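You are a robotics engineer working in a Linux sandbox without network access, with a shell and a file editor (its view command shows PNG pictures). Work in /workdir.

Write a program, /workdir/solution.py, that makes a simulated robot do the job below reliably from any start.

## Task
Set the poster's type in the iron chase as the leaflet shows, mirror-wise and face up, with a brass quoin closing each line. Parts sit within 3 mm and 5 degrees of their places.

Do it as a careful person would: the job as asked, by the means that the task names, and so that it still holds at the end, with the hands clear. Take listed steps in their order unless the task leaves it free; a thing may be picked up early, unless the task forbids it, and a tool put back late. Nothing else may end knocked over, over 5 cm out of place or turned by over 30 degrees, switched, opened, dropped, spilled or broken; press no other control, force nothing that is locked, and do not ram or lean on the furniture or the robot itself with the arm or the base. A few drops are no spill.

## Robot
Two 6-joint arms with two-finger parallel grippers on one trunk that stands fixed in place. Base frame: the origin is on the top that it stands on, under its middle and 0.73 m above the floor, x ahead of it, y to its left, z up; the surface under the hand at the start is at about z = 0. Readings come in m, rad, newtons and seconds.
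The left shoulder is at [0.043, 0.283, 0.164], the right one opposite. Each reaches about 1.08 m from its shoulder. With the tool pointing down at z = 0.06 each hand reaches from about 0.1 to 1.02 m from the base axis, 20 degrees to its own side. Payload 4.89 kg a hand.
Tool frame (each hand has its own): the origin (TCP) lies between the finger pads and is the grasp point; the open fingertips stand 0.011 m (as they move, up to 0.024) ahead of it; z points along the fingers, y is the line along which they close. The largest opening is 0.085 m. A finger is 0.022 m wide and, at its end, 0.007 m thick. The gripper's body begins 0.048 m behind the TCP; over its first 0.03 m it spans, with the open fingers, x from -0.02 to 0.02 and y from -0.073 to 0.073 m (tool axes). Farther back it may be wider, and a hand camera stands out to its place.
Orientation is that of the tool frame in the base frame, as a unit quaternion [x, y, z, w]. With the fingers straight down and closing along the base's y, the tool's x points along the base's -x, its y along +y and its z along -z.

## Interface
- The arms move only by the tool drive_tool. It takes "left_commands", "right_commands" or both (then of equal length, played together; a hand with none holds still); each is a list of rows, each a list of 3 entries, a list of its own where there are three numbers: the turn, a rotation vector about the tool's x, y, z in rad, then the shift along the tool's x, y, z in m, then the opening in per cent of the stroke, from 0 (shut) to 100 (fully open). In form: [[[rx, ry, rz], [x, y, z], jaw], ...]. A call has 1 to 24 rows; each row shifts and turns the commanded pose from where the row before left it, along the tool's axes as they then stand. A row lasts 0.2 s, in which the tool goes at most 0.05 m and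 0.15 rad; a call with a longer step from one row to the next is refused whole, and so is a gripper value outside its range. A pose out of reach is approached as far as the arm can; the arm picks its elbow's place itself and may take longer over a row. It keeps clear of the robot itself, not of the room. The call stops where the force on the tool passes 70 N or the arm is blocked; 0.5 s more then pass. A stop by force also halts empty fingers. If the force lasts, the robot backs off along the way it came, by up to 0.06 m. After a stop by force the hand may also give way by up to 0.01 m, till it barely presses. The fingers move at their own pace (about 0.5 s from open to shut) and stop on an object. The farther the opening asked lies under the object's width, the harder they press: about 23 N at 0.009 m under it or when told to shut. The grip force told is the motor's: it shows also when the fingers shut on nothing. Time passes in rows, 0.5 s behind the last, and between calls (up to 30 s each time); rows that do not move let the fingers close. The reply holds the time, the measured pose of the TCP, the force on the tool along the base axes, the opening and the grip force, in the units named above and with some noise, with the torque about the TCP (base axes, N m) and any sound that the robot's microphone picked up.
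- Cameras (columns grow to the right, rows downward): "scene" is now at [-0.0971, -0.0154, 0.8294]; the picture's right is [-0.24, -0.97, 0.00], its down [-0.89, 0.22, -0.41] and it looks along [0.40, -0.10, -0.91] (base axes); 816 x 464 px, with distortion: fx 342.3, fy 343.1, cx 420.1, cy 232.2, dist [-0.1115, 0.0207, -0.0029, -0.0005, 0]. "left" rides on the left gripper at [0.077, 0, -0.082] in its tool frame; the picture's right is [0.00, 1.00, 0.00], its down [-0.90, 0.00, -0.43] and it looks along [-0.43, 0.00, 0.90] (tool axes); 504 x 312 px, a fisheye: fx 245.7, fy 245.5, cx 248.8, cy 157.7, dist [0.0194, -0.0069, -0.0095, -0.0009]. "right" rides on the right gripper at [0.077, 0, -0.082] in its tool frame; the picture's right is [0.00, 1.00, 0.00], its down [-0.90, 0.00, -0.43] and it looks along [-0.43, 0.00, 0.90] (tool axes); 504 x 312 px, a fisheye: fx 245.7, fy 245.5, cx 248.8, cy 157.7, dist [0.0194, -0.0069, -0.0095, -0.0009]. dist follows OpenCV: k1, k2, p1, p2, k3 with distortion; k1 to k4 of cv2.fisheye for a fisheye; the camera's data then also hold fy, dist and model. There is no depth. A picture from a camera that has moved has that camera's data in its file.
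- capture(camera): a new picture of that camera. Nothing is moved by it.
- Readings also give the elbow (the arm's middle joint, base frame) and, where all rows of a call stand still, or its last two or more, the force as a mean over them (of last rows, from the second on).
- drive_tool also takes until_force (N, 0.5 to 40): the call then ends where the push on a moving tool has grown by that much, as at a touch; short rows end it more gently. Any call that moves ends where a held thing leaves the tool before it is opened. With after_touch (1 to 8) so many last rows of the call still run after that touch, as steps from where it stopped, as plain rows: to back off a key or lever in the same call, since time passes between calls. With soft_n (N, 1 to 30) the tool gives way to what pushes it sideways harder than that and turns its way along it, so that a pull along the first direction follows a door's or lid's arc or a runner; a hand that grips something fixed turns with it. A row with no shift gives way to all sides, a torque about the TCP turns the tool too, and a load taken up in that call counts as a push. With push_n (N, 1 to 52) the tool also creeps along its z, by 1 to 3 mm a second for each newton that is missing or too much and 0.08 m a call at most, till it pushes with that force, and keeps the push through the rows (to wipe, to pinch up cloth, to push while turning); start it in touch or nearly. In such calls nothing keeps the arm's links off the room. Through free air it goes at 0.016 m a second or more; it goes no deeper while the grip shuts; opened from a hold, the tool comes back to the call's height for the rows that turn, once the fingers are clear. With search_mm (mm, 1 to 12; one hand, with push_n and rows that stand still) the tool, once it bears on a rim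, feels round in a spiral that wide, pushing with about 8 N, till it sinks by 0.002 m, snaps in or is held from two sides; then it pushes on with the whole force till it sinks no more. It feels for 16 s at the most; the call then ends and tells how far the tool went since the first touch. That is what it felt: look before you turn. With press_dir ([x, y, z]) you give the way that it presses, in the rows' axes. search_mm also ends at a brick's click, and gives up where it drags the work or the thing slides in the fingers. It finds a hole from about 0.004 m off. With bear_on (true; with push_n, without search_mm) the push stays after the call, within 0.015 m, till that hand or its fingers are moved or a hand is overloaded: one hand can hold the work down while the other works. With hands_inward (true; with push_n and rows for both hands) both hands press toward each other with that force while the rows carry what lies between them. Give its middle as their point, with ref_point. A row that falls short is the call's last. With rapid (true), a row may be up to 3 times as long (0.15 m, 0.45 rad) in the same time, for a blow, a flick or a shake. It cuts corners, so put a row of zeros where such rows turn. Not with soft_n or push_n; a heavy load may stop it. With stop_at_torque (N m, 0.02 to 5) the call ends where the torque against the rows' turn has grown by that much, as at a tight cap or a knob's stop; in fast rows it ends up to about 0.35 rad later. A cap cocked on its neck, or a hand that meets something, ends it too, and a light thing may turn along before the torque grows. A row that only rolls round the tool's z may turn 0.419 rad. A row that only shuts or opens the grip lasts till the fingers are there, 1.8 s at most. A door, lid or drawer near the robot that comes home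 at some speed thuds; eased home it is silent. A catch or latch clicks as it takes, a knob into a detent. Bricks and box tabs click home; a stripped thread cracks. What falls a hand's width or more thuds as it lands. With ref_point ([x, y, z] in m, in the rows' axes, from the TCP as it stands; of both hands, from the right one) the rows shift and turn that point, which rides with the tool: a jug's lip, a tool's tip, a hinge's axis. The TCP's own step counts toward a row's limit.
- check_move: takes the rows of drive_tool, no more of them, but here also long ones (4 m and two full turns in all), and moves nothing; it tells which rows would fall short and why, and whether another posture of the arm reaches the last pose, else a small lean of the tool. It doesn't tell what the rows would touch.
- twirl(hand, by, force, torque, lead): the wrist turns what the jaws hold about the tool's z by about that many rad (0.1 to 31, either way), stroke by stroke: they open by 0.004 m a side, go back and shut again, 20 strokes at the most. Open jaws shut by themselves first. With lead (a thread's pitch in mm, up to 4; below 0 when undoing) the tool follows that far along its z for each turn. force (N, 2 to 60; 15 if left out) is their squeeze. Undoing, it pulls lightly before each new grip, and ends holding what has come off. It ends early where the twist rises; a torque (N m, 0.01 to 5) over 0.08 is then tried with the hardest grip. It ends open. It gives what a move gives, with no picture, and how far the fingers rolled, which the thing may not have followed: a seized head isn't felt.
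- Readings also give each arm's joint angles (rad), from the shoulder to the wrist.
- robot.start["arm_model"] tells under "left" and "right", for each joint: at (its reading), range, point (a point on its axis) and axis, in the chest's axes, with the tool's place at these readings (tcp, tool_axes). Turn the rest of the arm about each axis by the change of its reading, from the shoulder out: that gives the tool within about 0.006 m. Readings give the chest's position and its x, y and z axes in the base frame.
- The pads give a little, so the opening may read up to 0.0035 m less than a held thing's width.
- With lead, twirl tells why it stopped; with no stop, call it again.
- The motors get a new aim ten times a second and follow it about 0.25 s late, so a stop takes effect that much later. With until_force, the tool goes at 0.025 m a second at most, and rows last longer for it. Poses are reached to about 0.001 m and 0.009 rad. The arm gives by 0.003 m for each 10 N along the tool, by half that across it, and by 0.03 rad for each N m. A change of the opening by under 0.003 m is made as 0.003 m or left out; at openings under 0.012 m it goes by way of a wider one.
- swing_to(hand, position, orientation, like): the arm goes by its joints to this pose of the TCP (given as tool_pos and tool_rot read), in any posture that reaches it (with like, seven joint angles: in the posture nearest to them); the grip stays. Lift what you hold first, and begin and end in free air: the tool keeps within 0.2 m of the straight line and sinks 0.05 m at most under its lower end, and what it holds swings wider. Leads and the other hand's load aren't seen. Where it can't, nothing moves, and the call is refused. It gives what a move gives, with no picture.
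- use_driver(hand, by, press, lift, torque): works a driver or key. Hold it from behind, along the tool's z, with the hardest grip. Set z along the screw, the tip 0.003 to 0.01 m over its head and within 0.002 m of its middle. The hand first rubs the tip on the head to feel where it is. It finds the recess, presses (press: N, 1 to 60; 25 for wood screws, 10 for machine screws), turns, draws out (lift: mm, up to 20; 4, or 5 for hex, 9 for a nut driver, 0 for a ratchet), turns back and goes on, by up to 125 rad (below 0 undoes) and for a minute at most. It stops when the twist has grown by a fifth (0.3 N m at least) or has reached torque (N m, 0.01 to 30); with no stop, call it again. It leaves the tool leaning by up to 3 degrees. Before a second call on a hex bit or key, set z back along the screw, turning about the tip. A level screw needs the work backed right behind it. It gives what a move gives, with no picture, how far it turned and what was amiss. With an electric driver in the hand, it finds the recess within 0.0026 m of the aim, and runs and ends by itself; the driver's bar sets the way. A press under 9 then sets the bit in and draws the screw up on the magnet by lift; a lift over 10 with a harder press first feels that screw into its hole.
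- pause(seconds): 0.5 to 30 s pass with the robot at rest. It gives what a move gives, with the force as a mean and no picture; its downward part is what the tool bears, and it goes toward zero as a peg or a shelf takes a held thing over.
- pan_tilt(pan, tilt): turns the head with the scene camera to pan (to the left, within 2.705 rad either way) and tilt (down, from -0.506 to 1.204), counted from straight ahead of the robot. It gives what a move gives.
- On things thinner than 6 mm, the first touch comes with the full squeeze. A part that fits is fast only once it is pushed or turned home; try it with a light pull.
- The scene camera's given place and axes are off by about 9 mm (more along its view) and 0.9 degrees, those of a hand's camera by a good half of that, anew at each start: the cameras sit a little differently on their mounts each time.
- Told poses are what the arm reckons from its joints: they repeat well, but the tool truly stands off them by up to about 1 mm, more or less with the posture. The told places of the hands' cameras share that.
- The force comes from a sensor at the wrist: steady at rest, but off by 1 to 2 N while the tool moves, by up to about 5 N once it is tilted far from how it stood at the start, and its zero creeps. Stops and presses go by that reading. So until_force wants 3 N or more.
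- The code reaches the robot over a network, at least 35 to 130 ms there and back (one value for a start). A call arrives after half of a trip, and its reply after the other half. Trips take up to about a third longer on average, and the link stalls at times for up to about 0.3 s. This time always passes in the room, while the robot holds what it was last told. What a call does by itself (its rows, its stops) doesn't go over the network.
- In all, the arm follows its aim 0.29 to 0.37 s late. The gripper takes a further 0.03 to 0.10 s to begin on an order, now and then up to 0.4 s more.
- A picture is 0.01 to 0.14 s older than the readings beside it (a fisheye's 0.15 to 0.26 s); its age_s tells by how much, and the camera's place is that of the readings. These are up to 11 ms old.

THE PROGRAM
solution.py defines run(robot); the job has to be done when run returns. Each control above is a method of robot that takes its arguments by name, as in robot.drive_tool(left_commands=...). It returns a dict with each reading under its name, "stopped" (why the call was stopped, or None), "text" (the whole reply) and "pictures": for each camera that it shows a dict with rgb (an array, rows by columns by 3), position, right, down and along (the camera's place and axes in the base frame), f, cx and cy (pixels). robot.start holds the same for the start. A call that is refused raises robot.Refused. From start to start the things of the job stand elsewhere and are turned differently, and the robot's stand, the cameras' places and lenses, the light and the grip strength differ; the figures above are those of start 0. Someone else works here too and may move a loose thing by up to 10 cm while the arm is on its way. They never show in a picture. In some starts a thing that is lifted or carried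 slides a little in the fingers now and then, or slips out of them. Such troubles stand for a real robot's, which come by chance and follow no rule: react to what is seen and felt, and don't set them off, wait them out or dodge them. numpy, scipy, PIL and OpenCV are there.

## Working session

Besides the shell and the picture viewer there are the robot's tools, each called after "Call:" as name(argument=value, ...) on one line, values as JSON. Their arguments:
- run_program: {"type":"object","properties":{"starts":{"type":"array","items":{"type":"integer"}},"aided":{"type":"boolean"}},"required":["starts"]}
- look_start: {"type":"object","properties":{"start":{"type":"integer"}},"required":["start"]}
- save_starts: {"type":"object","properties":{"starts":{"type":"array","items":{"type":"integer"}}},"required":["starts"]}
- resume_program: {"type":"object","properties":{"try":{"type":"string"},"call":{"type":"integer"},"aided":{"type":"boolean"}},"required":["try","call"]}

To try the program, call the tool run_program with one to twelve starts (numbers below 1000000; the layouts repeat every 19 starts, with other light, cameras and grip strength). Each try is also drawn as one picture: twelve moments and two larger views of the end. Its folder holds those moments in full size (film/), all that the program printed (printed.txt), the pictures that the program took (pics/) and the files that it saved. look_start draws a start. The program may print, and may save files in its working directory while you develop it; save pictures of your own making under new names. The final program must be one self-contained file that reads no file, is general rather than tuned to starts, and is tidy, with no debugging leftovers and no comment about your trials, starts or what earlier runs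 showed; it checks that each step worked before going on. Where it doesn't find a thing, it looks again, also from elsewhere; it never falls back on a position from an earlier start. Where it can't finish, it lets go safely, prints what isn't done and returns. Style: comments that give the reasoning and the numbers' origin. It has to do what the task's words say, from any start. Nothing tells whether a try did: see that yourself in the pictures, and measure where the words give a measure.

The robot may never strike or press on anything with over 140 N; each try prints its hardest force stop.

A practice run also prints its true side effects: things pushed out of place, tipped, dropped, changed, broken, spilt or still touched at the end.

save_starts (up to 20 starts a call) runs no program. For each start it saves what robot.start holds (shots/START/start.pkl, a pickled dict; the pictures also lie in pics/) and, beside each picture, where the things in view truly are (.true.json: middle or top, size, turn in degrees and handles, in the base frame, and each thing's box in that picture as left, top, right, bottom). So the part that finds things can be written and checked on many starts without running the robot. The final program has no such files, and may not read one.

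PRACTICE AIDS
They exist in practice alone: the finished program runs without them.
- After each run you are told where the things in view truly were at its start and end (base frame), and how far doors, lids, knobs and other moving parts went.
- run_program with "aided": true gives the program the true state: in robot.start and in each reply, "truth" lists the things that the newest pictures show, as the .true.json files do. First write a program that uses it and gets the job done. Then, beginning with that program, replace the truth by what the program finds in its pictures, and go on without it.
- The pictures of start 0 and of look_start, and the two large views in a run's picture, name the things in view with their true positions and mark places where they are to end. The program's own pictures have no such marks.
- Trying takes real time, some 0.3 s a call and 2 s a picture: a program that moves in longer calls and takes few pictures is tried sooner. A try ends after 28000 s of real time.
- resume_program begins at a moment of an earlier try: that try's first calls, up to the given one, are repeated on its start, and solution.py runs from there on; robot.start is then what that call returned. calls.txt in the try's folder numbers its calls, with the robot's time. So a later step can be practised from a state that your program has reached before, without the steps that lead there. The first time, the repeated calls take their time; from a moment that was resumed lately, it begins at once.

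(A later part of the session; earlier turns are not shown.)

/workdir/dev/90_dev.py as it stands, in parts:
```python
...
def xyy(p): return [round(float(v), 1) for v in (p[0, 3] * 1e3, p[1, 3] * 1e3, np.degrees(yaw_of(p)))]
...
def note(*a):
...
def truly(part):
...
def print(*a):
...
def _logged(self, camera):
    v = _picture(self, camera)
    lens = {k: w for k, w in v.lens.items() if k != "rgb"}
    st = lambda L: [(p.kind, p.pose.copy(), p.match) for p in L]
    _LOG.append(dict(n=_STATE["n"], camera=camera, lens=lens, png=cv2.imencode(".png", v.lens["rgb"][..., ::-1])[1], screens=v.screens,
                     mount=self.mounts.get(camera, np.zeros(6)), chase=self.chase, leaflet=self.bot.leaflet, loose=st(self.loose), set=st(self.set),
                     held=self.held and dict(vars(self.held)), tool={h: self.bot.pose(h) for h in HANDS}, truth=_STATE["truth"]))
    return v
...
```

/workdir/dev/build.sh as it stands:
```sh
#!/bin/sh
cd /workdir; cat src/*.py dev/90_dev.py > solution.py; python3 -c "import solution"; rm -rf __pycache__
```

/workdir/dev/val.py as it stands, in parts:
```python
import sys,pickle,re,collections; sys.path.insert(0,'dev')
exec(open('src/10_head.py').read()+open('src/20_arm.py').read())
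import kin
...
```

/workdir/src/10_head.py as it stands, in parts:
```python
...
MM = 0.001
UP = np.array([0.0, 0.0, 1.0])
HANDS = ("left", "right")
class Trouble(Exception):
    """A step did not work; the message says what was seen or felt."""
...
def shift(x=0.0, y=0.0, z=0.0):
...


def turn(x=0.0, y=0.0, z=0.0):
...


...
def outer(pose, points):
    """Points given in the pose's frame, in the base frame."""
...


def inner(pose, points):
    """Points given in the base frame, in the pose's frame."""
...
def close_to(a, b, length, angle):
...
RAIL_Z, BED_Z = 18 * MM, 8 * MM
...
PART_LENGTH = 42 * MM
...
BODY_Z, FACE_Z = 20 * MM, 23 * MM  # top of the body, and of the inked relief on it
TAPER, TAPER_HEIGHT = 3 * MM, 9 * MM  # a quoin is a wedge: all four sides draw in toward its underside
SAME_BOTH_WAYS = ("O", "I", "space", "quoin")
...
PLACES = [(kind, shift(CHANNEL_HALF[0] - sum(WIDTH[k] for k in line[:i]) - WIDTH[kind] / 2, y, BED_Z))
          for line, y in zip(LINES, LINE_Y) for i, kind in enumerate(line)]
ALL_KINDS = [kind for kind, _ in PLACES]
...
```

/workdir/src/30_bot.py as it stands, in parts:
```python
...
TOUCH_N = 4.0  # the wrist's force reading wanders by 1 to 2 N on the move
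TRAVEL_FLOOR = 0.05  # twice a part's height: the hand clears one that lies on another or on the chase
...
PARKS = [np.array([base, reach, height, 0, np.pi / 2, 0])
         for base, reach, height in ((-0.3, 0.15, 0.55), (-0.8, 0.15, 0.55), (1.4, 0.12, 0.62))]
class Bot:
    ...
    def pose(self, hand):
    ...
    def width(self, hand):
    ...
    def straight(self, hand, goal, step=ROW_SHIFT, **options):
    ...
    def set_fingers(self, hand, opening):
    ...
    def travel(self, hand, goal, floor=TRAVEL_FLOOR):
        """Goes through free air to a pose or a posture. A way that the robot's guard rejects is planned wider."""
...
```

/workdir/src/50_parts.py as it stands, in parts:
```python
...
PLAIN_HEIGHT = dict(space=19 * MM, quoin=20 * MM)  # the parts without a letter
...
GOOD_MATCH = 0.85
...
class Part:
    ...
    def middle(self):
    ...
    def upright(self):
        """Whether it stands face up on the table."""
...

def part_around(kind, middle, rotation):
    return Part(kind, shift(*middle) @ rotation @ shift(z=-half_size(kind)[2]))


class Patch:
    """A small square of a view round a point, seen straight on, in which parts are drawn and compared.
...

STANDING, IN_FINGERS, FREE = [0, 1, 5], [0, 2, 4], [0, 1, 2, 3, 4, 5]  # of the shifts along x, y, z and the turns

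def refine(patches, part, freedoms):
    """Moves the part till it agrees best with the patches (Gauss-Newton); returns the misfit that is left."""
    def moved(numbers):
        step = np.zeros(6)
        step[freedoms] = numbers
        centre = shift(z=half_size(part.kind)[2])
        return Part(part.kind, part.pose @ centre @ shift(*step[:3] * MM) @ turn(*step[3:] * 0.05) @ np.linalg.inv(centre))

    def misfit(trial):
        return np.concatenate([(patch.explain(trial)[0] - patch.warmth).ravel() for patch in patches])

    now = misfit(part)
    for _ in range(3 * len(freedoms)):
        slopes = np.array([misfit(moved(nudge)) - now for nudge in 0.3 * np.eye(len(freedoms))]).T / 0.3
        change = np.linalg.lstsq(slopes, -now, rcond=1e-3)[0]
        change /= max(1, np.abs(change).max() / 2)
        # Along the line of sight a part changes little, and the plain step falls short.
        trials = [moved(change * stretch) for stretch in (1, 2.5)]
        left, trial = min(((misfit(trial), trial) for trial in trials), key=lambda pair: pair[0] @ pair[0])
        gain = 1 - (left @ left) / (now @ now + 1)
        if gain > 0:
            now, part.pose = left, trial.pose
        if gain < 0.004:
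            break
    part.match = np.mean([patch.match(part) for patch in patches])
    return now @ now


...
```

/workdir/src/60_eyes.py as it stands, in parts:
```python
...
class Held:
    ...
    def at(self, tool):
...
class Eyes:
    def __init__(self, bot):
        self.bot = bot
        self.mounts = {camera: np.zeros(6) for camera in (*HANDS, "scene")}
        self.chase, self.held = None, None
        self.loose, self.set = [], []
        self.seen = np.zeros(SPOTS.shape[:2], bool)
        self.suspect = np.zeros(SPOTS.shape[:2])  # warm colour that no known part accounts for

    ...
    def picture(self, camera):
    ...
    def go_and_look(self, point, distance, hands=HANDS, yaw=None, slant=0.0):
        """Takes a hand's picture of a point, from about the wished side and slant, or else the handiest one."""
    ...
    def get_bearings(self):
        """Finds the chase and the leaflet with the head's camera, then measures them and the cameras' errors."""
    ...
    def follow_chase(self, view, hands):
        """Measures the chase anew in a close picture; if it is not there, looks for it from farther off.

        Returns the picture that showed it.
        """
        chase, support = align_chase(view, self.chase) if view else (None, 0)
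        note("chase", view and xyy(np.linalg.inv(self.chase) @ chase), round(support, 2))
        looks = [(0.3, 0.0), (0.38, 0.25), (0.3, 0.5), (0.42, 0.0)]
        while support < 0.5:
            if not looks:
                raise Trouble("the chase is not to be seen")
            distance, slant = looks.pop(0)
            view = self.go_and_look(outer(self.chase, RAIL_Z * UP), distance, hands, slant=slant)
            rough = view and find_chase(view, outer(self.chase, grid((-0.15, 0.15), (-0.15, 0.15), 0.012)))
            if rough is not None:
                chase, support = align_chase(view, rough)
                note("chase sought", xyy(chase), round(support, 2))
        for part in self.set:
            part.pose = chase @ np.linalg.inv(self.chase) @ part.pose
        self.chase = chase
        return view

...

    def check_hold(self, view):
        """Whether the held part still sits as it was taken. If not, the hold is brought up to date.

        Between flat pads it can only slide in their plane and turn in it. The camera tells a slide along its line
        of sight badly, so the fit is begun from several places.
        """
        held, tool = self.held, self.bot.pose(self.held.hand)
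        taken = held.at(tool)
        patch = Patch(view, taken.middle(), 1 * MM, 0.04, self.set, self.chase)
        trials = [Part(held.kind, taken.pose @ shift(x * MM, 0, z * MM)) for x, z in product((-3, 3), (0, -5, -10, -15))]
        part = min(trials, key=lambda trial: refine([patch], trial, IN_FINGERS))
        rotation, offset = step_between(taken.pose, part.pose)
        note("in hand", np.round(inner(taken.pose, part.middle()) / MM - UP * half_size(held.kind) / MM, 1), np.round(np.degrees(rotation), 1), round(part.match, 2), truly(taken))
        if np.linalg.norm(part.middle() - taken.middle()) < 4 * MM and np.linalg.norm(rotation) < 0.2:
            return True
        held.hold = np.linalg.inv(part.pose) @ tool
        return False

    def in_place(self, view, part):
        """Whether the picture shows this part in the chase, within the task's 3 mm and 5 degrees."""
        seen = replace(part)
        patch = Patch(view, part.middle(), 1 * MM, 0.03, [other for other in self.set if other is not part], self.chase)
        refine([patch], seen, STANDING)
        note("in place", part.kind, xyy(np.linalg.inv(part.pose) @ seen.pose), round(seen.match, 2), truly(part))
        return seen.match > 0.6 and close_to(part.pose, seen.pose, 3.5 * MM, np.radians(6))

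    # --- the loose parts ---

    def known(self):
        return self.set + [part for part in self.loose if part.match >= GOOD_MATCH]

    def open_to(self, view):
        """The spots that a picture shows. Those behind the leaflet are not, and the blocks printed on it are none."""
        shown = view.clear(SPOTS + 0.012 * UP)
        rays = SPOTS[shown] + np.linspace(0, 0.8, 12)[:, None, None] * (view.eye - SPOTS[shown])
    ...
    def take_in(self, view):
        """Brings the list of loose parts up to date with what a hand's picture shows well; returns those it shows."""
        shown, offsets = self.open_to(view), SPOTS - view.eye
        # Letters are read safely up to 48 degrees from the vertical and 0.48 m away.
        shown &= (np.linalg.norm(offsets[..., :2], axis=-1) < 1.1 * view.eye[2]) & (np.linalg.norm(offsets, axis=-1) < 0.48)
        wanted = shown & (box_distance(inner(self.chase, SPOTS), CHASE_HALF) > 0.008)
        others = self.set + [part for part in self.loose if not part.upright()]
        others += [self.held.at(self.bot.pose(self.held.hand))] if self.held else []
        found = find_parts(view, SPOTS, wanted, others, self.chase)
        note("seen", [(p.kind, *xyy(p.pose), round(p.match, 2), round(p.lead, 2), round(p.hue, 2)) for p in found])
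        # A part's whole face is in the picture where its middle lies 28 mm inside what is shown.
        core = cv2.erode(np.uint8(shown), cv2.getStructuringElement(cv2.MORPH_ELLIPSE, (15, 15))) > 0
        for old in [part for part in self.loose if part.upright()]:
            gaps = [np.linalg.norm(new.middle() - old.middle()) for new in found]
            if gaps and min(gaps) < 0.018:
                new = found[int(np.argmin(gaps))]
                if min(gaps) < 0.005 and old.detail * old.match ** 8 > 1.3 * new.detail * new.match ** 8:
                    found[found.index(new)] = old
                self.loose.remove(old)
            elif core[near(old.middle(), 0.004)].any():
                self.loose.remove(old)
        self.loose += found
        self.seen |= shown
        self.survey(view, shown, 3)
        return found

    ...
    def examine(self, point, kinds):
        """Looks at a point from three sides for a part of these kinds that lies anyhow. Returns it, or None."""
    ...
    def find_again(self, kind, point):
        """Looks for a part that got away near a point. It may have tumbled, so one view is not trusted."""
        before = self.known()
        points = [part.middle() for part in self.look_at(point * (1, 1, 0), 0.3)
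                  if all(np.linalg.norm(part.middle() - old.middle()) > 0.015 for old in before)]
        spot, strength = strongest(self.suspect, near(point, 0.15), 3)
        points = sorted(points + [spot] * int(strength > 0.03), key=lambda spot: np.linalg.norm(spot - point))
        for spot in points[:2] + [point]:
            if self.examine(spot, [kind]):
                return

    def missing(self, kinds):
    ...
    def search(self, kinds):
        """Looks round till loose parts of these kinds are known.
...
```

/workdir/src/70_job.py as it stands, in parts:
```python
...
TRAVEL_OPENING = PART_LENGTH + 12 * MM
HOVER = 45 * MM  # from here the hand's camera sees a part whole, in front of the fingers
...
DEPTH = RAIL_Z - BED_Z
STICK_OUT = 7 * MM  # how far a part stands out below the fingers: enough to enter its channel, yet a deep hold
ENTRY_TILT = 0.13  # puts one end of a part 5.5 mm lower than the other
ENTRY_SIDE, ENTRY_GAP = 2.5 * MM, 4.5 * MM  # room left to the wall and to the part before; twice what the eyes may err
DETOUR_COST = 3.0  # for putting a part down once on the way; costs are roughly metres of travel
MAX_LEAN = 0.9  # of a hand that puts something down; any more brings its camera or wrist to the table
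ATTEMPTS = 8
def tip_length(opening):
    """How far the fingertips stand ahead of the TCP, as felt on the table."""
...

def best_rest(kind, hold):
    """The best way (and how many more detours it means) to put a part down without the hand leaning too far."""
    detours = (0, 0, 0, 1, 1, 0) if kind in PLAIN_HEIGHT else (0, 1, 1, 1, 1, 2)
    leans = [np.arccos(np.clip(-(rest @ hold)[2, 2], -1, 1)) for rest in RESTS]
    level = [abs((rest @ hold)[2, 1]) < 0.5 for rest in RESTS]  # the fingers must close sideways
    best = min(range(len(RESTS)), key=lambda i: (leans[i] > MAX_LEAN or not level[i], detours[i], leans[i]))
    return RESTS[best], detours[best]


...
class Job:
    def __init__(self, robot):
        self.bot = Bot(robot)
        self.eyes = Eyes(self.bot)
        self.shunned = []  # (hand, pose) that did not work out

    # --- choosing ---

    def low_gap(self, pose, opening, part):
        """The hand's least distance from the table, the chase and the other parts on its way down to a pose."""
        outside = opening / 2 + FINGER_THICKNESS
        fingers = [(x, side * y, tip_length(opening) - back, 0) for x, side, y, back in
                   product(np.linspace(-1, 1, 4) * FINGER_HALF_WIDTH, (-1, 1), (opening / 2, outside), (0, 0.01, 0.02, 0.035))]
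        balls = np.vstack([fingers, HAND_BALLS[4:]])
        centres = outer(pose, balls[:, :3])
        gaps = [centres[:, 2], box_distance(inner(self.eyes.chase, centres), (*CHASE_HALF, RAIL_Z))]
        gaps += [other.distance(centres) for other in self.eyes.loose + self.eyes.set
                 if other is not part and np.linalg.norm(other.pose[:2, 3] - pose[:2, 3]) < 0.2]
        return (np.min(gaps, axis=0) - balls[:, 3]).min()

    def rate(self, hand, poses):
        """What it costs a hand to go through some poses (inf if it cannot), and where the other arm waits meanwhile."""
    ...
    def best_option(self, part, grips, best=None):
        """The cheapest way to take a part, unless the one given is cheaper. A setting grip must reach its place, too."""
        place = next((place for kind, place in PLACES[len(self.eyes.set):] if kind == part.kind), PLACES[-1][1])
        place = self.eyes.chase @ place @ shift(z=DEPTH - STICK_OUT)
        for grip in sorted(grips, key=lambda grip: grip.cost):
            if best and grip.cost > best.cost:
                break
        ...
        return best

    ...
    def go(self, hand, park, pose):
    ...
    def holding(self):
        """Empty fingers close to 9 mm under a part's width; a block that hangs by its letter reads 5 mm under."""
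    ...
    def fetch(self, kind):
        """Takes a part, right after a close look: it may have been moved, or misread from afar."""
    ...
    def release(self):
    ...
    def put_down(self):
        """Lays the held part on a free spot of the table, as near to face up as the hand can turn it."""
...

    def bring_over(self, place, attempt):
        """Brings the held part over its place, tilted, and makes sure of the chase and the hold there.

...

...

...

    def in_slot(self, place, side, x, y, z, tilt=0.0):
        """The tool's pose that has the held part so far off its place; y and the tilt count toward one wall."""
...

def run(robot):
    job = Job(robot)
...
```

```bash
cd /workdir; python3 - <<'EOF'
p='src/10_head.py'; s=open(p).read()
s=s.replace("TAPER, TAPER_HEIGHT = 3 * MM","TAPER, TAPER_HEIGHT = 3.5 * MM"); open(p,'w').write(s)

p='src/50_parts.py'; s=open(p).read()
s=s.replace("STANDING, IN_FINGERS, FREE = [0, 1, 5], [0, 2, 4], [0, 1, 2, 3, 4, 5]","STANDING, SLIDING, FREE = [0, 1, 5], [2], [0, 1, 2, 3, 4, 5]")
s=s.replace("for _ in range(3 * len(freedoms)):","for _ in range(4 + 2 * len(freedoms)):")
s=s.replace('''

def part_around(''','''
    def sits_as(self, other, length=3 * MM, angle=np.radians(5)):
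        flips = (0, np.pi) if self.kind in SAME_BOTH_WAYS else (0,)
        return any(close_to(self.pose @ turn(z=flip), other.pose, length, angle) for flip in flips)


def part_around(''',1)
open(p,'w').write(s)

p='src/60_eyes.py'; s=open(p).read()
s=s.replace("self.loose, self.set = [], []","self.loose, self.set = [], {}  # the set parts by their number in PLACES")
s=s.replace("        for part in self.set:\n            part.pose = chase","        for part in self.set.values():\n            part.pose = chase")
a=s.index("    def check_hold("); b=s.index("    # --- the loose parts")
s=s[:a]+'''    def slid(self, view):
        """How far the held part has slid down in the fingers."""
        taken = self.held.at(self.bot.pose(self.held.hand))
        patch = Patch(view, taken.middle(), 1 * MM, 0.04, self.known(), self.chase)
        trials = [Part(taken.kind, taken.pose @ shift(z=-down * MM)) for down in (-4, 0, 4, 8, 12, 16)]
        part = min(trials, key=lambda trial: refine([patch], trial, SLIDING))
        note("in hand", np.round(inner(taken.pose, part.pose[:3, 3]) / MM, 1), round(part.match, 2), truly(taken))
        return -inner(taken.pose, part.pose[:3, 3])[2]

    def in_place(self, view, part):
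        """Whether the picture shows this part in the chase, within the task's 3 mm and 5 degrees."""
        seen = replace(part)
        refine([Patch(view, part.middle(), 1 * MM, 0.03, self.known(), self.chase)], seen, STANDING)
        note("in place", part.kind, xyy(np.linalg.inv(part.pose) @ seen.pose), round(seen.match, 2), truly(part))
        return seen.match > 0.7 and seen.sits_as(part)

'''+s[b:]
s=s.replace("return self.set + [part for part in self.loose if part.match >= GOOD_MATCH]","return [part for part in (*self.set.values(), *self.loose) if part.match >= GOOD_MATCH]")
s=s.replace("others = self.set + [part for part in self.loose if not part.upright()]","others = [part for part in self.known() if not part.upright()]")
s=s.replace('''        for spot in points[:2] + [point]:
            if self.examine(spot, [kind]):
                return
''','''        return next(filter(None, (self.examine(spot, [kind]) for spot in points[:2] + [point])), None)
''')
s=s.replace('''It may have tumbled, so one view is not trusted."""''','''It may have tumbled, so one view is not trusted."""''')
open(p,'w').write(s)

p='src/70_job.py'; s=open(p).read()
s=s.replace('''detours = (0, 0, 0, 1, 1, 0) if kind in PLAIN_HEIGHT else''','''detours = (0, 0, 0, 1, 1, 0) if kind == "space" else''')
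s=s.replace("for other in self.eyes.loose + self.eyes.set\n","for other in (*self.eyes.loose, *self.eyes.set.values())\n")
s=s.replace('''        place = next((place for kind, place in PLACES[len(self.eyes.set):] if kind == part.kind), PLACES[-1][1])
''','''        place = next((PLACES[number][1] for number in self.open_places() if PLACES[number][0] == part.kind), PLACES[-1][1])
''')
s=s.replace('''    # --- choosing ---
''','''    def open_places(self):
        return [number for number in range(len(PLACES)) if number not in self.eyes.set]

    # --- choosing ---
''')
s=s.replace('''  # (hand, pose) that did not work out
''','''  # (hand, pose) that did not work out
        self.failures = Counter()  # by the number of the place that was being filled
        self.to_inspect = False  # after trouble, the set type may have been knocked
''')
a=s.index("    def bring_over("); b=s.index("def run(robot)")
s=s[:a]+'''    def in_slot(self, held, place, side, x, y, z, tilt=0.0):
        """The tool's pose that has a held part so far off its place; y and the tilt count toward one wall."""
        return self.eyes.chase @ place @ shift(x, side * y, z) @ turn(x=-side * tilt) @ held.hold

    def bring_over(self, place, failures):
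        """Brings the held part over its place, and makes sure of the chase and the hold there.

        Returns toward which of the channel's walls it is tilted (+1 or -1); after a failure, the other is preferred.
        """
        bot, eyes, held = self.bot, self.eyes, self.eyes.held
        x, y, tilt = entry_for(held.kind)

        def entry(side, z):
            return self.in_slot(held, place, side, x, y, z, tilt)

        for _ in range(ATTEMPTS):
            ways = {side: self.rate(held.hand, [entry(side, HOVER), entry(side, DEPTH)]) for side in (1, -1)}
            side = min(ways, key=lambda side: ways[side][0] + 0.5 * (side == (-1) ** failures))
            if ways[side][1] is None:
                held.for_setting = False
                raise Trouble(f"the {held.hand} hand does not reach the {held.kind}'s place")
            self.go(held.hand, ways[side][1], entry(side, HOVER))
            view = eyes.picture(held.hand)
            # The entry copes with 4 mm. A picture that finds more every time is not believed; then touch decides.
            if not self.holding() or (abs(eyes.slid(view)) > 4 * MM and failures % 3 != 2):
                held.for_setting = False
                raise Trouble(f"the {held.kind} has slid in the fingers")
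            eyes.follow_chase(view, [held.hand])
            if close_to(bot.aim[held.hand], entry(side, HOVER), 0.01, 0.2):
                return side
        raise Trouble("the chase does not stay in one place")

    def insert(self, place, side):
        """Sets the held part by touch, as the channel leaves it only 1 mm of play. Tells whether it felt seated.

        A block's low end dips into the channel and finds the wall; levelled there, it goes in till the fingers are
        just above the rails, is pushed against the line and let go. A quoin's taper makes up for the eyes' error, so
        it goes in upright, closes the line and is pressed home with the fingertips.
        """
        bot, eyes, held = self.bot, self.eyes, self.eyes.held

        def feel(*goal, step=1 * MM, force=TOUCH_N):
            """Returns whether there was a touch, and the part's x, y and z as in_slot counts them."""
            touched = bot.feel(held.hand, self.in_slot(held, place, side, *goal), step, force)
            where = inner(eyes.chase @ place, held.at(bot.pose(held.hand)).pose[:3, 3]) * (1, side, 1)
            note("  feel", np.round(np.array(goal[:3]) / MM, 1), touched, np.round(where / MM, 1), np.round(bot.reading[held.hand + "_wrist_force"], 1))
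            demand(eyes.held is None or self.holding(), "has left the fingers")
            return touched, where

        def demand(condition, complaint):
            if not condition:
                held.for_setting &= self.failures.total() % 2 == 0  # every other time, it is taken afresh
                raise Trouble(f"the {held.kind} {complaint}")

        (x, y, tilt), inside = entry_for(held.kind), DEPTH - STICK_OUT + 1.5 * MM
        demand(not feel(x, y, DEPTH + 12 * MM if held.kind == "quoin" else DEPTH + 5 * MM, tilt, step=4 * MM)[0], "met something above its place")
        if held.kind == "quoin":
            z = feel(x, y, DEPTH - 3 * MM, step=2 * MM, force=6)[1][2]
            demand(z < DEPTH - 1 * MM, "does not go into its gap")
        else:
            z = feel(x, y, DEPTH - 0.5 * MM, tilt, step=2 * MM)[1][2]
            demand(z < DEPTH + 2.5 * MM, "does not dip into the channel")
            touched, where = feel(x, 4 * MM, z, tilt)
            demand(touched, "does not meet the channel's wall")
            y = where[1] - 0.3 * MM
            z = feel(x, y, inside, step=1.5 * MM, force=6)[1][2]
            demand(z < DEPTH - 1.5 * MM, "does not go into the channel")
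        touched, where = feel(6 * MM, y, z, force=5)
        demand(touched and where[0] > -4 * MM, "does not meet the line where it should end")
        if held.kind != "quoin":
            self.release()
            return True
        feel(where[0] - 0.3 * MM, y, inside, force=6)
        self.release()
        bot.set_fingers(held.hand, PRESS_OPENING)
        top = PLAIN_HEIGHT["quoin"] - STICK_OUT + tip_length(PRESS_OPENING) - tip_length(PART_LENGTH)
        feel(0, 0, top + 7 * MM, step=4 * MM)
        touched, where = feel(0, 0, top - 5 * MM, step=1.5 * MM, force=12)
        bot.opening[held.hand] = TRAVEL_OPENING
        bot.straight(held.hand, self.in_slot(held, place, side, 0, 0, HOVER), 0.015)
        return touched and abs(where[2] - top) < 2.5 * MM

    def confirm(self, number, view):
        """Counts a part as set if the picture shows it so, or else three from other sides. Raises Trouble if not."""
        eyes, (kind, place) = self.eyes, PLACES[number]
        part = Part(kind, eyes.chase @ place, 1.0)
        eyes.set.pop(number, None)
        if not (view and eyes.in_place(view, part)):
            found = eyes.find_again(kind, part.middle())
            if not (found and found.sits_as(part)):
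                # There is no room to put it back unless the rest of its line comes out as well.
                eyes.loose += [eyes.set.pop(later) for later in sorted(eyes.set, reverse=True)
                               if later > number and PLACES[later][1][1, 3] == place[1, 3]]
                raise Trouble(f"the {kind} is not in its place")
            eyes.loose.remove(found)
        eyes.set[number] = part

    def inspect(self):
        eyes = self.eyes
        view = eyes.follow_chase(eyes.go_and_look(outer(eyes.chase, RAIL_Z * UP), 0.24), HANDS)
        for number in sorted(eyes.set):
            self.confirm(number, view)
        self.to_inspect = False

    def get_clear(self):
        """After trouble: takes the hands up from among the parts, and looks for a part that got away."""
        bot, eyes = self.bot, self.eyes
        lost = None if self.holding() else eyes.held
        if lost:
            eyes.held = None
            bot.set_fingers(lost.hand, max(bot.width(lost.hand), lost.span + 11 * MM))
        for hand in HANDS:
            low = TRAVEL_FLOOR + 0.025 - bot.aim[hand][2, 3]
            if low > 5 * MM:
                bot.straight(hand, bot.aim[hand] @ shift(z=-low), 0.01)
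        if lost:
            eyes.find_again(lost.kind, lost.at(bot.aim[lost.hand]).middle())

    def fill(self, number):
        eyes, (kind, place) = self.eyes, PLACES[number]
        for _ in range(3 * ATTEMPTS):
            if eyes.held and eyes.held.for_setting and eyes.held.kind == kind:
                hand = eyes.held.hand
                seated = self.insert(place, self.bring_over(place, self.failures[number]))
                view = eyes.follow_chase(eyes.picture(hand), HANDS)
                return self.confirm(number, view if seated else None)
            if eyes.held:
                self.put_down()
            if self.to_inspect and all(part.upright() for part in eyes.loose):
                self.inspect()
            self.fetch(kind)
        raise Trouble(f"the {kind} cannot be taken by its ends")

    def do(self):
        bot, eyes = self.bot, self.eyes
        for hand in HANDS:  # the hands start about as high as the leaflet's top
            bot.opening[hand] = TRAVEL_OPENING
            bot.straight(hand, shift(z=0.06) @ bot.aim[hand])
            bot.travel(hand, PARKS[0])
        eyes.get_bearings()
        eyes.search(ALL_KINDS)
        while True:
            number = min(self.open_places(), default=None)
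            try:
                self.get_clear()
                if number is None:
                    return self.inspect()
                note("=====", PLACES[number][0])
                self.fill(number)
            except Trouble as trouble:
                self.failures[number] += 1
                if self.failures[number] == ATTEMPTS:
                    raise
                self.to_inspect = bool(eyes.set)
                print(f"Trying again: {trouble}.")

    def finish(self):
        with suppress(Trouble):
            self.get_clear()
            if self.eyes.held:
                self.put_down()
        for hand in HANDS:
            with suppress(Trouble):
                self.bot.travel(hand, PARKS[0])


'''+s[b:]
s=s.replace('''def best_rest(''','''def entry_for(kind):
    """How far from its place, along the line and across it, and how tilted a part comes down to the channel."""
    return (-2 * MM, 0.0, 0.0) if kind == "quoin" else (-ENTRY_GAP, -ENTRY_SIDE, ENTRY_TILT)


def best_rest(''',1)
s=s.replace("DETOUR_COST = 3.0","PRESS_OPENING = 21 * MM  # puts a fingertip on each half of a quoin\nDETOUR_COST = 3.0",1)
open(p,'w').write(s)
p='dev/90_dev.py'; s=open(p).read()
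s=s.replace("set=st(self.set)","set=st(self.set.values())"); open(p,'w').write(s)
EOF
dev/build.sh
```

```text
(no output)
```

Call:
run_program(starts=[10,3,6], aided=true)

```text
start 10: the program ran to its end; ended at 749 s after 519 calls; force stops 0; side effects: none; picture: runs/012_start10/film.png
truly, at the start (base frame, m): iron chase middle [0.351, 0.013, 0.009], turned -95.0 degrees; letter r type block middle [0.327, -0.368, 0.012], turned -58.0 degrees; letter o type block middle [0.505, -0.205, 0.012], turned -108.0 degrees; letter d type block middle [0.388, -0.309, 0.012], turned -107.0 degrees; letter a type block middle [0.359, -0.438, 0.012], turned -95.0 degrees; blank space block middle [0.37, 0.233, 0.01], turned 166.0 degrees; letter d type block middle [0.38, -0.229, 0.012], turned -138.0 degrees; letter e type block middle [0.183, -0.216, 0.012], turned -110.0 degrees; brass quoin middle [0.451, 0.197, 0.01], turned 151.0 degrees; letter l type block middle [0.498, 0.101, 0.012], turned -143.0 degrees; letter e type block middle [0.34, 0.304, 0.012], turned 35.0 degrees; letter i type block middle [0.598, 0.277, 0.012], turned 83.0 degrees; letter t type block middle [0.19, -0.039, 0.012], turned -13.0 degrees; letter u type block middle [0.197, 0.338, 0.012], turned 168.0 degrees; letter r type block middle [0.184, 0.07, 0.012], turned -178.0 degrees; letter a type block middle [0.492, 0.381, 0.012], turned 150.0 degrees
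truly, at the end (base frame, m): iron chase middle [0.351, 0.013, 0.009], turned -95.0 degrees; letter r type block middle [0.322, 0.053, 0.02], turned -95.0 degrees; letter o type block middle [0.379, -0.05, 0.02], turned -95.0 degrees; letter d type block middle [0.388, 0.052, 0.02], turned -95.0 degrees; letter a type block middle [0.383, 0.005, 0.02], turned -95.0 degrees; blank space block middle [0.386, 0.029, 0.018], turned 85.0 degrees; letter d type block middle [0.381, -0.023, 0.02], turned -95.0 degrees; letter e type block middle [0.313, -0.048, 0.02], turned -95.0 degrees; brass quoin middle [0.392, 0.1, 0.018], turned 85.0 degrees; letter l type block middle [0.31, -0.072, 0.02], turned -95.0 degrees; letter e type block middle [0.39, 0.077, 0.02], turned -95.0 degrees; letter i type block middle [0.315, -0.027, 0.02], turned 85.0 degrees; letter t type block middle [0.317, -0.004, 0.02], turned -95.0 degrees; letter u type block middle [0.32, 0.025, 0.02], turned -95.0 degrees; letter r type block middle [0.376, -0.078, 0.02], turned -95.0 degrees; letter a type block middle [0.326, 0.081, 0.02], turned -95.0 degrees
[468] Trying again: the A does not meet the channel's wall.
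[519] 16 of 16 parts are set.
pictures 77 calls 519 robot s 748.5 real s 597

start 3: the program ran to its end; ended at 753 s after 536 calls; force stops 0; side effects: none; picture: runs/012_start3/film.png
truly, at the start (base frame, m): iron chase middle [0.298, -0.015, 0.009], turned 179.0 degrees; letter r type block middle [0.35, -0.232, 0.012], turned -90.0 degrees; letter o type block middle [0.255, -0.225, 0.012], turned 137.0 degrees; letter d type block middle [0.374, -0.162, 0.012], turned 36.0 degrees; letter a type block middle [0.498, 0.073, 0.012], turned -71.0 degrees; blank space block middle [0.358, 0.231, 0.01], turned 59.0 degrees; letter d type block middle [0.346, -0.282, 0.012], turned 103.0 degrees; letter e type block middle [0.219, -0.341, 0.012], turned -37.0 degrees; brass quoin middle [0.447, 0.191, 0.01], turned -44.0 degrees; letter l type block middle [0.292, 0.388, 0.012], turned -150.0 degrees; letter e type block middle [0.192, 0.186, 0.012], turned 23.0 degrees; letter i type block middle [0.399, 0.118, 0.012], turned 167.0 degrees; letter t type block middle [0.491, -0.265, 0.012], turned 139.0 degrees; letter u type block middle [0.221, 0.333, 0.012], turned 54.0 degrees; letter r type block middle [0.428, 0.281, 0.012], turned 73.0 degrees; letter a type block middle [0.309, 0.137, 0.012], turned -60.0 degrees
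truly, at the end (base frame, m): iron chase middle [0.298, -0.015, 0.009], turned 179.0 degrees; letter r type block middle [0.336, 0.017, 0.02], turned 179.0 degrees; letter o type block middle [0.238, -0.046, 0.02], turned 179.0 degrees; letter d type block middle [0.265, -0.047, 0.02], turned 179.0 degrees; letter a type block middle [0.364, 0.016, 0.02], turned 179.0 degrees; blank space block middle [0.317, -0.047, 0.018], turned -1.0 degrees; letter d type block middle [0.34, -0.048, 0.02], turned 179.0 degrees; letter e type block middle [0.235, 0.019, 0.02], turned 179.0 degrees; brass quoin middle [0.389, 0.016, 0.018], turned -1.0 degrees; letter l type block middle [0.21, 0.02, 0.02], turned 179.0 degrees; letter e type block middle [0.366, -0.049, 0.02], turned 179.0 degrees; letter i type block middle [0.256, 0.019, 0.02], turned 179.0 degrees; letter t type block middle [0.279, 0.018, 0.02], turned 179.0 degrees; letter u type block middle [0.308, 0.017, 0.02], turned 179.0 degrees; letter r type block middle [0.21, -0.045, 0.02], turned 179.0 degrees; letter a type block middle [0.293, -0.047, 0.02], turned 179.0 degrees
[536] 16 of 16 parts are set.
pictures 81 calls 536 robot s 753.2 real s 599

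start 6: the program ran to its end; ended at 892 s after 842 calls; force stops 0; side effects: none; picture: runs/012_start6/film.png
truly, at the start (base frame, m): iron chase middle [0.349, -0.04, 0.009], turned -94.0 degrees; letter r type block middle [0.44, -0.218, 0.012], turned 170.0 degrees; letter o type block middle [0.388, -0.502, 0.012], turned 31.0 degrees; letter d type block middle [0.338, -0.321, 0.012], turned -20.0 degrees; letter a type block middle [0.272, -0.362, 0.012], turned -61.0 degrees; blank space block middle [0.493, 0.231, 0.01], turned -26.0 degrees; letter d type block middle [0.199, -0.209, 0.012], turned 147.0 degrees; letter e type block middle [0.447, -0.408, 0.012], turned -89.0 degrees; brass quoin middle [0.331, 0.354, 0.01], turned 164.0 degrees; letter l type block middle [0.373, 0.163, 0.012], turned -108.0 degrees; letter e type block middle [0.144, 0.225, 0.012], turned -104.0 degrees; letter i type block middle [0.139, -0.078, 0.012], turned -123.0 degrees; letter t type block middle [0.468, -0.012, 0.012], turned -179.0 degrees; letter u type block middle [0.085, 0.152, 0.012], turned -69.0 degrees; letter r type block middle [0.488, 0.13, 0.012], turned 85.0 degrees; letter a type block middle [0.255, 0.228, 0.012], turned -112.0 degrees
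truly, at the end (base frame, m): iron chase middle [0.349, -0.04, 0.009], turned -94.0 degrees; letter r type block middle [0.376, -0.129, 0.02], turned -94.0 degrees; letter o type block middle [0.377, -0.102, 0.02], turned 86.0 degrees; letter d type block middle [0.379, -0.075, 0.02], turned -94.0 degrees; letter a type block middle [0.272, -0.362, 0.012], turned -61.0 degrees; blank space block middle [0.383, -0.022, 0.018], turned -94.0 degrees; letter d type block middle [0.212, 0.011, 0.012], turned -135.0 degrees; letter e type block middle [0.447, -0.408, 0.012], turned -89.0 degrees; brass quoin middle [0.331, 0.354, 0.01], turned 164.0 degrees; letter l type block middle [0.373, 0.163, 0.012], turned -108.0 degrees; letter e type block middle [0.144, 0.225, 0.012], turned -104.0 degrees; letter i type block middle [0.139, -0.078, 0.012], turned -123.0 degrees; letter t type block middle [0.468, -0.012, 0.012], turned -179.0 degrees; letter u type block middle [0.085, 0.152, 0.012], turned -69.0 degrees; letter r type block middle [0.488, 0.13, 0.012], turned 85.0 degrees; letter a type block middle [0.381, -0.047, 0.02], turned -94.0 degrees
[296] Trying again: the chase does not stay in one place.
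[360] Trying again: the chase does not stay in one place.
[456] Trying again: the chase does not stay in one place.
[520] Trying again: the chase does not stay in one place.
[616] Trying again: the chase does not stay in one place.
[670] Trying again: the left arm was stopped on its way: the arm fell short.
[766] Trying again: the chase does not stay in one place.
[830] Giving up: the chase does not stay in one place.
[842] 5 of 16 parts are set.
pictures 191 calls 842 robot s 891.5 real s 822
```

```bash
cd /workdir; grep -v " seen " runs/012_start6/notes.txt | cut -c1-220 | awk -F'[][ ]' '$2>=205 && $2<=300' | head -60; grep SHORT runs/012_start6/notes.txt | cut -c1-900
```

```text
[208 310s 228r] chase sought (346.6 -70 -93.7) 0.2
[212 314s 231r] chase sought (348.5 -38.7 -93.7) 1
[216 318s 238r] in hand [-0.   0.   0.1] 0.93 TRUE d [0.7 0.1 0.3] yaw 0 tilt 7
[216 318s 238r] chase (1.7 0 0.3) 0.3
[224 324s 245r] chase sought (348.4 -38.7 -93.6) 1
[228 328s 248r] in hand [ 0.  -0.   0.3] 0.93 TRUE d [1.3 0.1 0.4] yaw 0 tilt 8
[228 328s 248r] chase (-0.2 0.1 0.2) 0.4
[232 331s 252r] chase sought (346.6 -70.6 -93.6) 0
[236 335s 256r] chase sought (348.4 -38.9 -93.6) 1
[240 339s 259r] in hand [ 0.  -0.  -0.1] 0.93 TRUE d [ 1.3 -0.2 -0.1] yaw 0 tilt 7
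[240 339s 260r] chase (1.8 -0 0.2) 0.3
[244 342s 264r] chase sought (345.7 -80.9 -93.7) 0.09
[248 345s 268r] chase sought (348.3 -38.6 -93.6) 1
[252 349s 272r] in hand [0. 0. 0.] 0.93 TRUE d [0.8 0.  0.6] yaw 0 tilt 7
[252 349s 272r] chase (2 0.2 0.2) 0.3
[256 352s 276r] chase sought (346.3 -69.9 -93.6) 0.3
[260 356s 280r] chase sought (348.6 -38.5 -93.7) 0.99
[264 360s 284r] in hand [-0.   0.  -0.1] 0.93 TRUE d [0.7 0.2 0.4] yaw 0 tilt 8
[264 360s 284r] chase (0.5 -0.2 0.2) 0.3
[268 363s 288r] chase sought (346.5 -70.6 -93.6) 0.3
[272 366s 292r] chase sought (348.3 -38.7 -93.7) 1
[276 370s 296r] in hand [ 0.  0. -0.] 0.93 TRUE d [1.8 0.2 0.7] yaw 0 tilt 7
[276 370s 296r] chase (-0.2 0.2 0.2) 0.3
[284 377s 304r] chase sought (348.4 -38.6 -93.7) 1
[288 380s 308r] in hand [-0.  -0.  -0.2] 0.93 TRUE d [0.9 0.3 0.2] yaw 0 tilt 7
[288 380s 308r] chase (0.4 -0 0.2) 0.4
[296 387s 316r] chase sought (348.4 -38.6 -93.7) 1
[296 387s 316r] PRINT Trying again: the chase does not stay in one place.
[296 387s 316r] ===== D
[300 391s 320r] in hand [-0.  -0.   0.1] 0.93 TRUE d [1.3 0.2 0.2] yaw 0 tilt 8
[300 391s 320r] chase (0.3 0.5 0.2) 0.4
[670 728s 653r] SHORT left 7 [ 0.387 -0.     0.219] [ 0.384 -0.003  0.224] [-0.003  0.    -0.01 ] t: 727.6
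```

```bash
cd /workdir; grep -v " seen " runs/012_start10/notes.txt | cut -c1-200 | awk -F'[][ ]' '($2>=231 && $2<=262) || $2>=450' | head -90; grep -h "in hand" runs/012*/notes.txt | cut -c1-110 | awk '{$1=$2=$3=$4=$5=""; print}' | head -50
```

```text
[239 332s 258r] in hand [-0.  -0.   0.6] 0.86 TRUE quoin [-0.1  0.2 -1. ] yaw 180 tilt 1
[239 332s 259r] chase (-0 0 -0.1) 0.84
[240 335s 260r]   feel [-2.  0. 22.] False [-1.3  0.8 22.1] [ 0.4  0.2 -0.8]
[241 337s 263r]   feel [-2.  0.  7.] False [-1.4  0.7  7.2] [ 0.  -0.5 -1.1]
[242 339s 265r]   feel [6.  0.  7.2] True [-0.2  0.5  6.6] [ 0.2  2.1 -0.2]
[243 340s 267r]   feel [-0.5  0.   4.5] False [-0.3  0.7  5.5] [-0.1  1.4 -0.3]
[247 346s 271r]   feel [ 0.  0. 22.] False [ 0.1  0.  22.4] [-0.2 -0.2  0.3]
[248 348s 273r]   feel [ 0.  0. 10.] False [ 0.4 -0.3 14.1] [-2.2  1.2 11.4]
[251 350s 276r] chase (-0.2 0.2 0.1) 0.97
[452 662s 532r] chase (-0.1 0.1 -0) 0.88
[452 662s 532r] in place R (-0.3 -0.1 -0.2) 0.86 TRUE r [-1.  -0.2  0.5] yaw -0 tilt 0
[452 662s 532r] ===== A
[452 662s 532r] option A (492 381.1 149.8) left 1.3 True 0 -1
[456 667s 535r] option A (493 380.6 150.3) left 0.8 True 0 -1
[465 679s 544r] in hand [ 0.  -0.   2.7] 0.9 TRUE a [0.8 0.7 2.2] yaw -0 tilt 7
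[465 679s 544r] chase (-0.1 -0.1 -0) 0.7
[466 682s 546r]   feel [-4.5 -2.5 15. ] False [-4.  -2.2 15.4] [-0.1  0.1  0.4]
[467 683s 547r]   feel [-4.5 -2.5  9.5] False [-3.9 -2.6 10.1] [0.3 0.1 0.3]
[468 685s 548r]   feel [-4.5  4.  10.1] False [-4.3  4.5 10.9] [0.3 0.  0. ]
[468 685s 548r] PRINT Trying again: the A does not meet the channel's wall.
[469 687s 549r] ===== A
[473 689s 552r] in hand [ 0.  -0.   2.1] 0.91 TRUE a [1.2 0.  2.5] yaw 0 tilt 8
[473 689s 552r] chase (0 0.5 -0.1) 0.7
[474 692s 553r]   feel [-4.5 -2.5 15. ] False [-3.9 -2.3 16.1] [-0.3 -0.4  0. ]
[475 693s 554r]   feel [-4.5 -2.5  9.5] False [-3.9 -2.3 10.4] [-0.1 -0.5  0.4]
[476 695s 556r]   feel [-4.5  4.  10.4] True [-4.1  0.7 10.3] [-0.5 -0.6  0.3]
[477 697s 558r]   feel [-4.5  0.4  4.5] False [-4.3  0.3  4.6] [ 0.  -0.2  0.3]
[478 699s 561r]   feel [6.  0.4 4.6] True [-0.2  0.3  4.7] [-0.1  2.   0.2]
[482 703s 564r] chase (-0 -0.3 0.1) 1
[482 703s 564r] in place A (-1.5 0.5 0.3) 0.92 TRUE a [-2.1  1.1  0.5] yaw -1 tilt 0
[482 703s 564r] ===== quoin
[486 706s 566r] chase (0 -0.3 0) 1
[486 706s 566r] in place R (0.2 0.5 -0.2) 0.94 TRUE r [-0.1  0.2  0.5] yaw -0 tilt 0
[486 706s 566r] in place O (-0 0.8 0.1) 0.96 TRUE o [0.2 0.8 0.5] yaw -0 tilt 0
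[486 706s 566r] in place D (0.3 0.7 -0.2) 0.94 TRUE d [0.4 0.5 0.5] yaw -0 tilt 0
[486 706s 566r] in place A (0.1 0.5 0.2) 0.93 TRUE a [0.1 0.  0.5] yaw -0 tilt 0
[486 706s 566r] in place space (-1 0.8 1) 0.95 TRUE space [0.4 0.9 0.5] yaw 180 tilt 0
[486 706s 566r] in place D (0.1 0.2 0.3) 0.95 TRUE d [0.6 0.9 0.5] yaw -0 tilt 0
[486 706s 566r] in place E (0.2 0.7 0.3) 0.98 TRUE e [0.7 0.7 0.5] yaw -0 tilt 0
[486 706s 566r] in place quoin (0.3 -0.9 -3.4) 0.8 TRUE quoin [-0.3  0.7  0. ] yaw 180 tilt 0
[486 706s 566r] in place L (-0.3 0.1 -0.8) 0.97 TRUE l [-0.4 -1.   0.5] yaw -0 tilt 0
[486 706s 566r] in place E (0.3 0.5 0.3) 0.93 TRUE e [-0.  -0.1  0.5] yaw -0 tilt 0
[486 706s 566r] in place I (0.4 -0.2 0.2) 0.95 TRUE i [-0.1  0.1  0.5] yaw 180 tilt 0
[486 706s 566r] in place T (0.1 -0.3 -0.2) 0.96 TRUE t [-0.2  0.1  0.5] yaw -0 tilt 0
[486 706s 566r] in place U (0 0 -0) 0.95 TRUE u [-0.4  0.5  0.5] yaw -0 tilt 0
[486 706s 566r] in place R (0.1 -0 0.1) 0.95 TRUE r [0.1 0.1 0.5] yaw -0 tilt 0
[486 706s 566r] in place A (-1.6 0.4 0.1) 0.95 TRUE a [-2.2  1.5  0.5] yaw -1 tilt 0
[486 706s 566r] option quoin (502.4 -111.9 77.3) left 1.8 True 0 -1
[490 709s 569r] option quoin (501.4 -113.3 77.8) left 1.2 True 0 -1
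[499 720s 576r] in hand [-0.  -0.  -0.9] 0.97 TRUE a [ 24.    1.7 -42.5] yaw -1 tilt 0
[499 720s 576r] chase (0 0.4 -0) 0.9
[500 722s 577r]   feel [-2.  0. 22.] False [-1.5  0.7 22.3] [-0.1 -0.4 -0.9]
[501 724s 579r]   feel [-2.  0.  7.] False [-1.5  0.3  7.4] [ 0.  -0.3 -0.6]
[502 726s 582r]   feel [6.  0.  7.4] True [0.8 0.4 6.9] [0.4 2.2 0.1]
[503 727s 584r]   feel [0.5 0.  4.5] False [0.6 0.1 4.9] [-0.2  0.8 -0.6]
[507 733s 587r]   feel [ 0.  0. 22.] False [-0.7 -0.3 22.4] [ 0.  -0.2  0.2]
[508 736s 589r]   feel [ 0.  0. 10.] True [ 0.1 -0.4 14.4] [-0.3 -0.5  1.2]
[511 738s 591r] chase (0 0 -0.1) 1
[511 738s 591r] in place quoin (0.6 -0.2 -0.4) 0.96 TRUE a [24.4  1.1  2. ] yaw 0 tilt 0
[515 741s 593r] chase (-0.1 -0.3 0.1) 1
[515 741s 593r] in place R (0.2 0.4 0) 0.95 TRUE r [1.  0.1 0.5] yaw -0 tilt 0
[515 741s 593r] in place O (0 0.8 0.1) 0.96 TRUE o [0.4 0.6 0.5] yaw -0 tilt 0
[515 741s 593r] in place D (0.4 0.7 -0.3) 0.95 TRUE d [0.6 0.3 0.5] yaw -0 tilt 0
[515 741s 593r] in place A (0.2 0.5 0.1) 0.93 TRUE a [ 0.2 -0.1  0.5] yaw -0 tilt 0
[515 741s 593r] in place space (-1 0.7 -0.9) 0.95 TRUE space [0.6 0.8 0.5] yaw 180 tilt 0
[515 741s 593r] in place D (0.3 0.2 0.3) 0.95 TRUE d [0.7 0.8 0.5] yaw -0 tilt 0
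[515 741s 593r] in place E (0.2 0.8 0.1) 0.98 TRUE e [0.9 0.7 0.5] yaw -0 tilt 0
[515 741s 593r] in place quoin (0.2 -0.9 -2.4) 0.83 TRUE quoin [-0.2  0.7  0. ] yaw 180 tilt 0
[515 741s 593r] in place L (-0.3 0 -0.2) 0.98 TRUE l [-0.3 -1.2  0.5] yaw -0 tilt 0
[515 741s 593r] in place E (0.4 0.4 -0.1) 0.93 TRUE e [ 0.1 -0.3  0.5] yaw -0 tilt 0
[515 741s 593r] in place I (0.5 -0.1 0.6) 0.95 TRUE i [-0.  -0.1  0.5] yaw 180 tilt 0
[515 741s 593r] in place T (0.2 -0.2 -0.1) 0.96 TRUE t [-0.1 -0.1  0.5] yaw -0 tilt 0
[515 741s 593r] in place U (0.1 0 -0.3) 0.95 TRUE u [-0.3  0.4  0.5] yaw -0 tilt 0
[515 741s 593r] in place R (0.3 0.1 -0.7) 0.95 TRUE r [ 0.2 -0.   0.5] yaw -0 tilt 0
[515 741s 593r] in place A (0.5 0.7 -0.1) 0.95 TRUE a [-0.1  1.6  0.5] yaw -0 tilt 0
[515 741s 593r] in place quoin (0.5 0 -0.3) 0.97 TRUE a [24.4  1.6  2. ] yaw -0 tilt 0
[519 748s 597r] PRINT 16 of 16 parts are set.
     [0. 0. 1.3] 0.95 TRUE r [-0.8 0.4 -0.8] yaw 1 tilt 8
     [-0. 0. -0.3] 0.92 TRUE o [1.1 0.3 0.1] yaw -0 tilt 7
     [-0. 0. 1.8] 0.94 TRUE d [-0.8 -0. -0.2] yaw 0 tilt 7
     [ 0. -0. -1.7] 0.92 TRUE a [-0.1 -0.1 -1.8] yaw -0 tilt 8
     [ 0. -0. 1.9] 0.74 TRUE space [0.5 0.7 0.2] yaw 180 tilt 8
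     [-0. 0. 1.2] 0.89 TRUE d [ 0. 0.7 -0.1] yaw -0 tilt 8
     [-0. 0. -3.8] 0.87 TRUE e [-1.1 -0. -2.2] yaw 0 tilt 7
     [-0. -0. 0.6] 0.86 TRUE quoin [-0.1 0.2 -1. ] yaw 180 tilt 1
     [ 0. -0. 0.7] 0.94 TRUE l [-1.1 0.2 -1. ] yaw 0 tilt 7
     [ 0. -0. 1.9] 0.95 TRUE e [0.1 0.5 1.1] yaw 1 tilt 7
     [ 0. -0. -0.5] 0.74 TRUE i [-1.1 0.2 0.5] yaw -180 tilt 7
     [ 0. -0. 0.4] 0.92 TRUE t [-0.5 0.8 -0.3] yaw -0 tilt 8
     [0. 0. 1.4] 0.89 TRUE u [-0. 0.4 0.8] yaw 1 tilt 7
     [ 0. -0. 1.2] 0.92 TRUE r [ 0.2 0.7 -1. ] yaw 0 tilt 7
     [ 0. -0. 2.7] 0.9 TRUE a [0.8 0.7 2.2] yaw -0 tilt 7
     [ 0. -0. 2.1] 0.91 TRUE a [1.2 0. 2.5] yaw 0 tilt 8
     [-0. -0. -0.9] 0.97 TRUE a [ 24. 1.7 -42.5] yaw -1 tilt 0
     [ 0. -0. -0.5] 0.92 TRUE r [-0.8 0.3 -1.7] yaw 0 tilt 8
     [ 0. -0. 2.] 0.92 TRUE o [-0.8 0.3 0.4] yaw 0 tilt 7
     [ 0. -0. 1.7] 0.94 TRUE d [ 0.1 -0. 1.7] yaw 0 tilt 6
     [-0. -0. 0.9] 0.88 TRUE a [ 0.5 0.1 -0.1] yaw -0 tilt 8
     [0. 0. 0.8] 0.79 TRUE space [1.4 0.1 0. ] yaw -180 tilt 8
     [-0. -0. 1.4] 0.96 TRUE d [-0.6 -0.4 0. ] yaw 0 tilt 7
     [-0. 0. -0.4] 0.89 TRUE e [ 0.4 0.5 -0.2] yaw -0 tilt 7
     [-0. -0. 0.3] 0.96 TRUE e [ 22. 2.2 -43.4] yaw -1 tilt 0
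     [0. 0. 2.] 0.93 TRUE l [-0.6 0. 1.1] yaw 0 tilt 8
     [ 0. -0. -0.8] 0.94 TRUE e [ 0.8 0.5 -0. ] yaw -0 tilt 7
     [-0. 0. 0.7] 0.95 TRUE i [-0.1 0.4 0.2] yaw 0 tilt 7
     [ 0. -0. 0.7] 0.94 TRUE t [0.2 0.1 0.8] yaw 0 tilt 7
     [0. 0. 0.8] 0.89 TRUE u [ 0.5 0.1 -0.6] yaw 0 tilt 8
     [-0. 0. 1.5] 0.93 TRUE r [-0.1 -0.1 -0.4] yaw 0 tilt 8
     [ 0. -0. 2.3] 0.93 TRUE a [0.5 0.5 1.2] yaw -0 tilt 8
     [-0. 0. 2.5] 0.94 TRUE a [-0.6 0.4 1.3] yaw -0 tilt 8
     [-0. 0. -0.6] 0.95 TRUE quoin [-0.1 0.2 -0.8] yaw -180 tilt 0
     [-0. -0. 0.7] 0.95 TRUE r [1.1 0.4 0.1] yaw -0 tilt 7
     [-0. 0. -1.9] 0.93 TRUE o [ 1.8 -0.4 -0.4] yaw 180 tilt 7
     [ 0. 0. -0.5] 0.94 TRUE d [ 0.6 -0.4 -0.5] yaw -0 tilt 7
     [-0. 0. 0.3] 0.93 TRUE a [ 1.6 -0.7 0. ] yaw 1 tilt 7
     [ 0. -0. 1.7] 0.96 TRUE space [-0. 0.1 0.7] yaw 0 tilt 8
     [ 0. -0. 0.3] 0.93 TRUE d [ 1.4 0.1 -0. ] yaw -0 tilt 7
     [-0. 0. 0.1] 0.93 TRUE d [0.7 0.1 0.3] yaw 0 tilt 7
     [ 0. -0. 0.3] 0.93 TRUE d [1.3 0.1 0.4] yaw 0 tilt 8
     [ 0. -0. -0.1] 0.93 TRUE d [ 1.3 -0.2 -0.1] yaw 0 tilt 7
     [0. 0. 0.] 0.93 TRUE d [0.8 0. 0.6] yaw 0 tilt 7
     [-0. 0. -0.1] 0.93 TRUE d [0.7 0.2 0.4] yaw 0 tilt 8
     [ 0. 0. -0.] 0.93 TRUE d [1.8 0.2 0.7] yaw 0 tilt 7
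     [-0. -0. -0.2] 0.93 TRUE d [0.9 0.3 0.2] yaw 0 tilt 7
     [-0. -0. 0.1] 0.93 TRUE d [1.3 0.2 0.2] yaw 0 tilt 8
     [ 0. -0. -0.3] 0.93 TRUE d [ 1. -0.1 0. ] yaw 0 tilt 8
     [ 0. -0. -0.1] 0.93 TRUE d [ 0.9 -0.4 0.5] yaw 0 tilt 7
```

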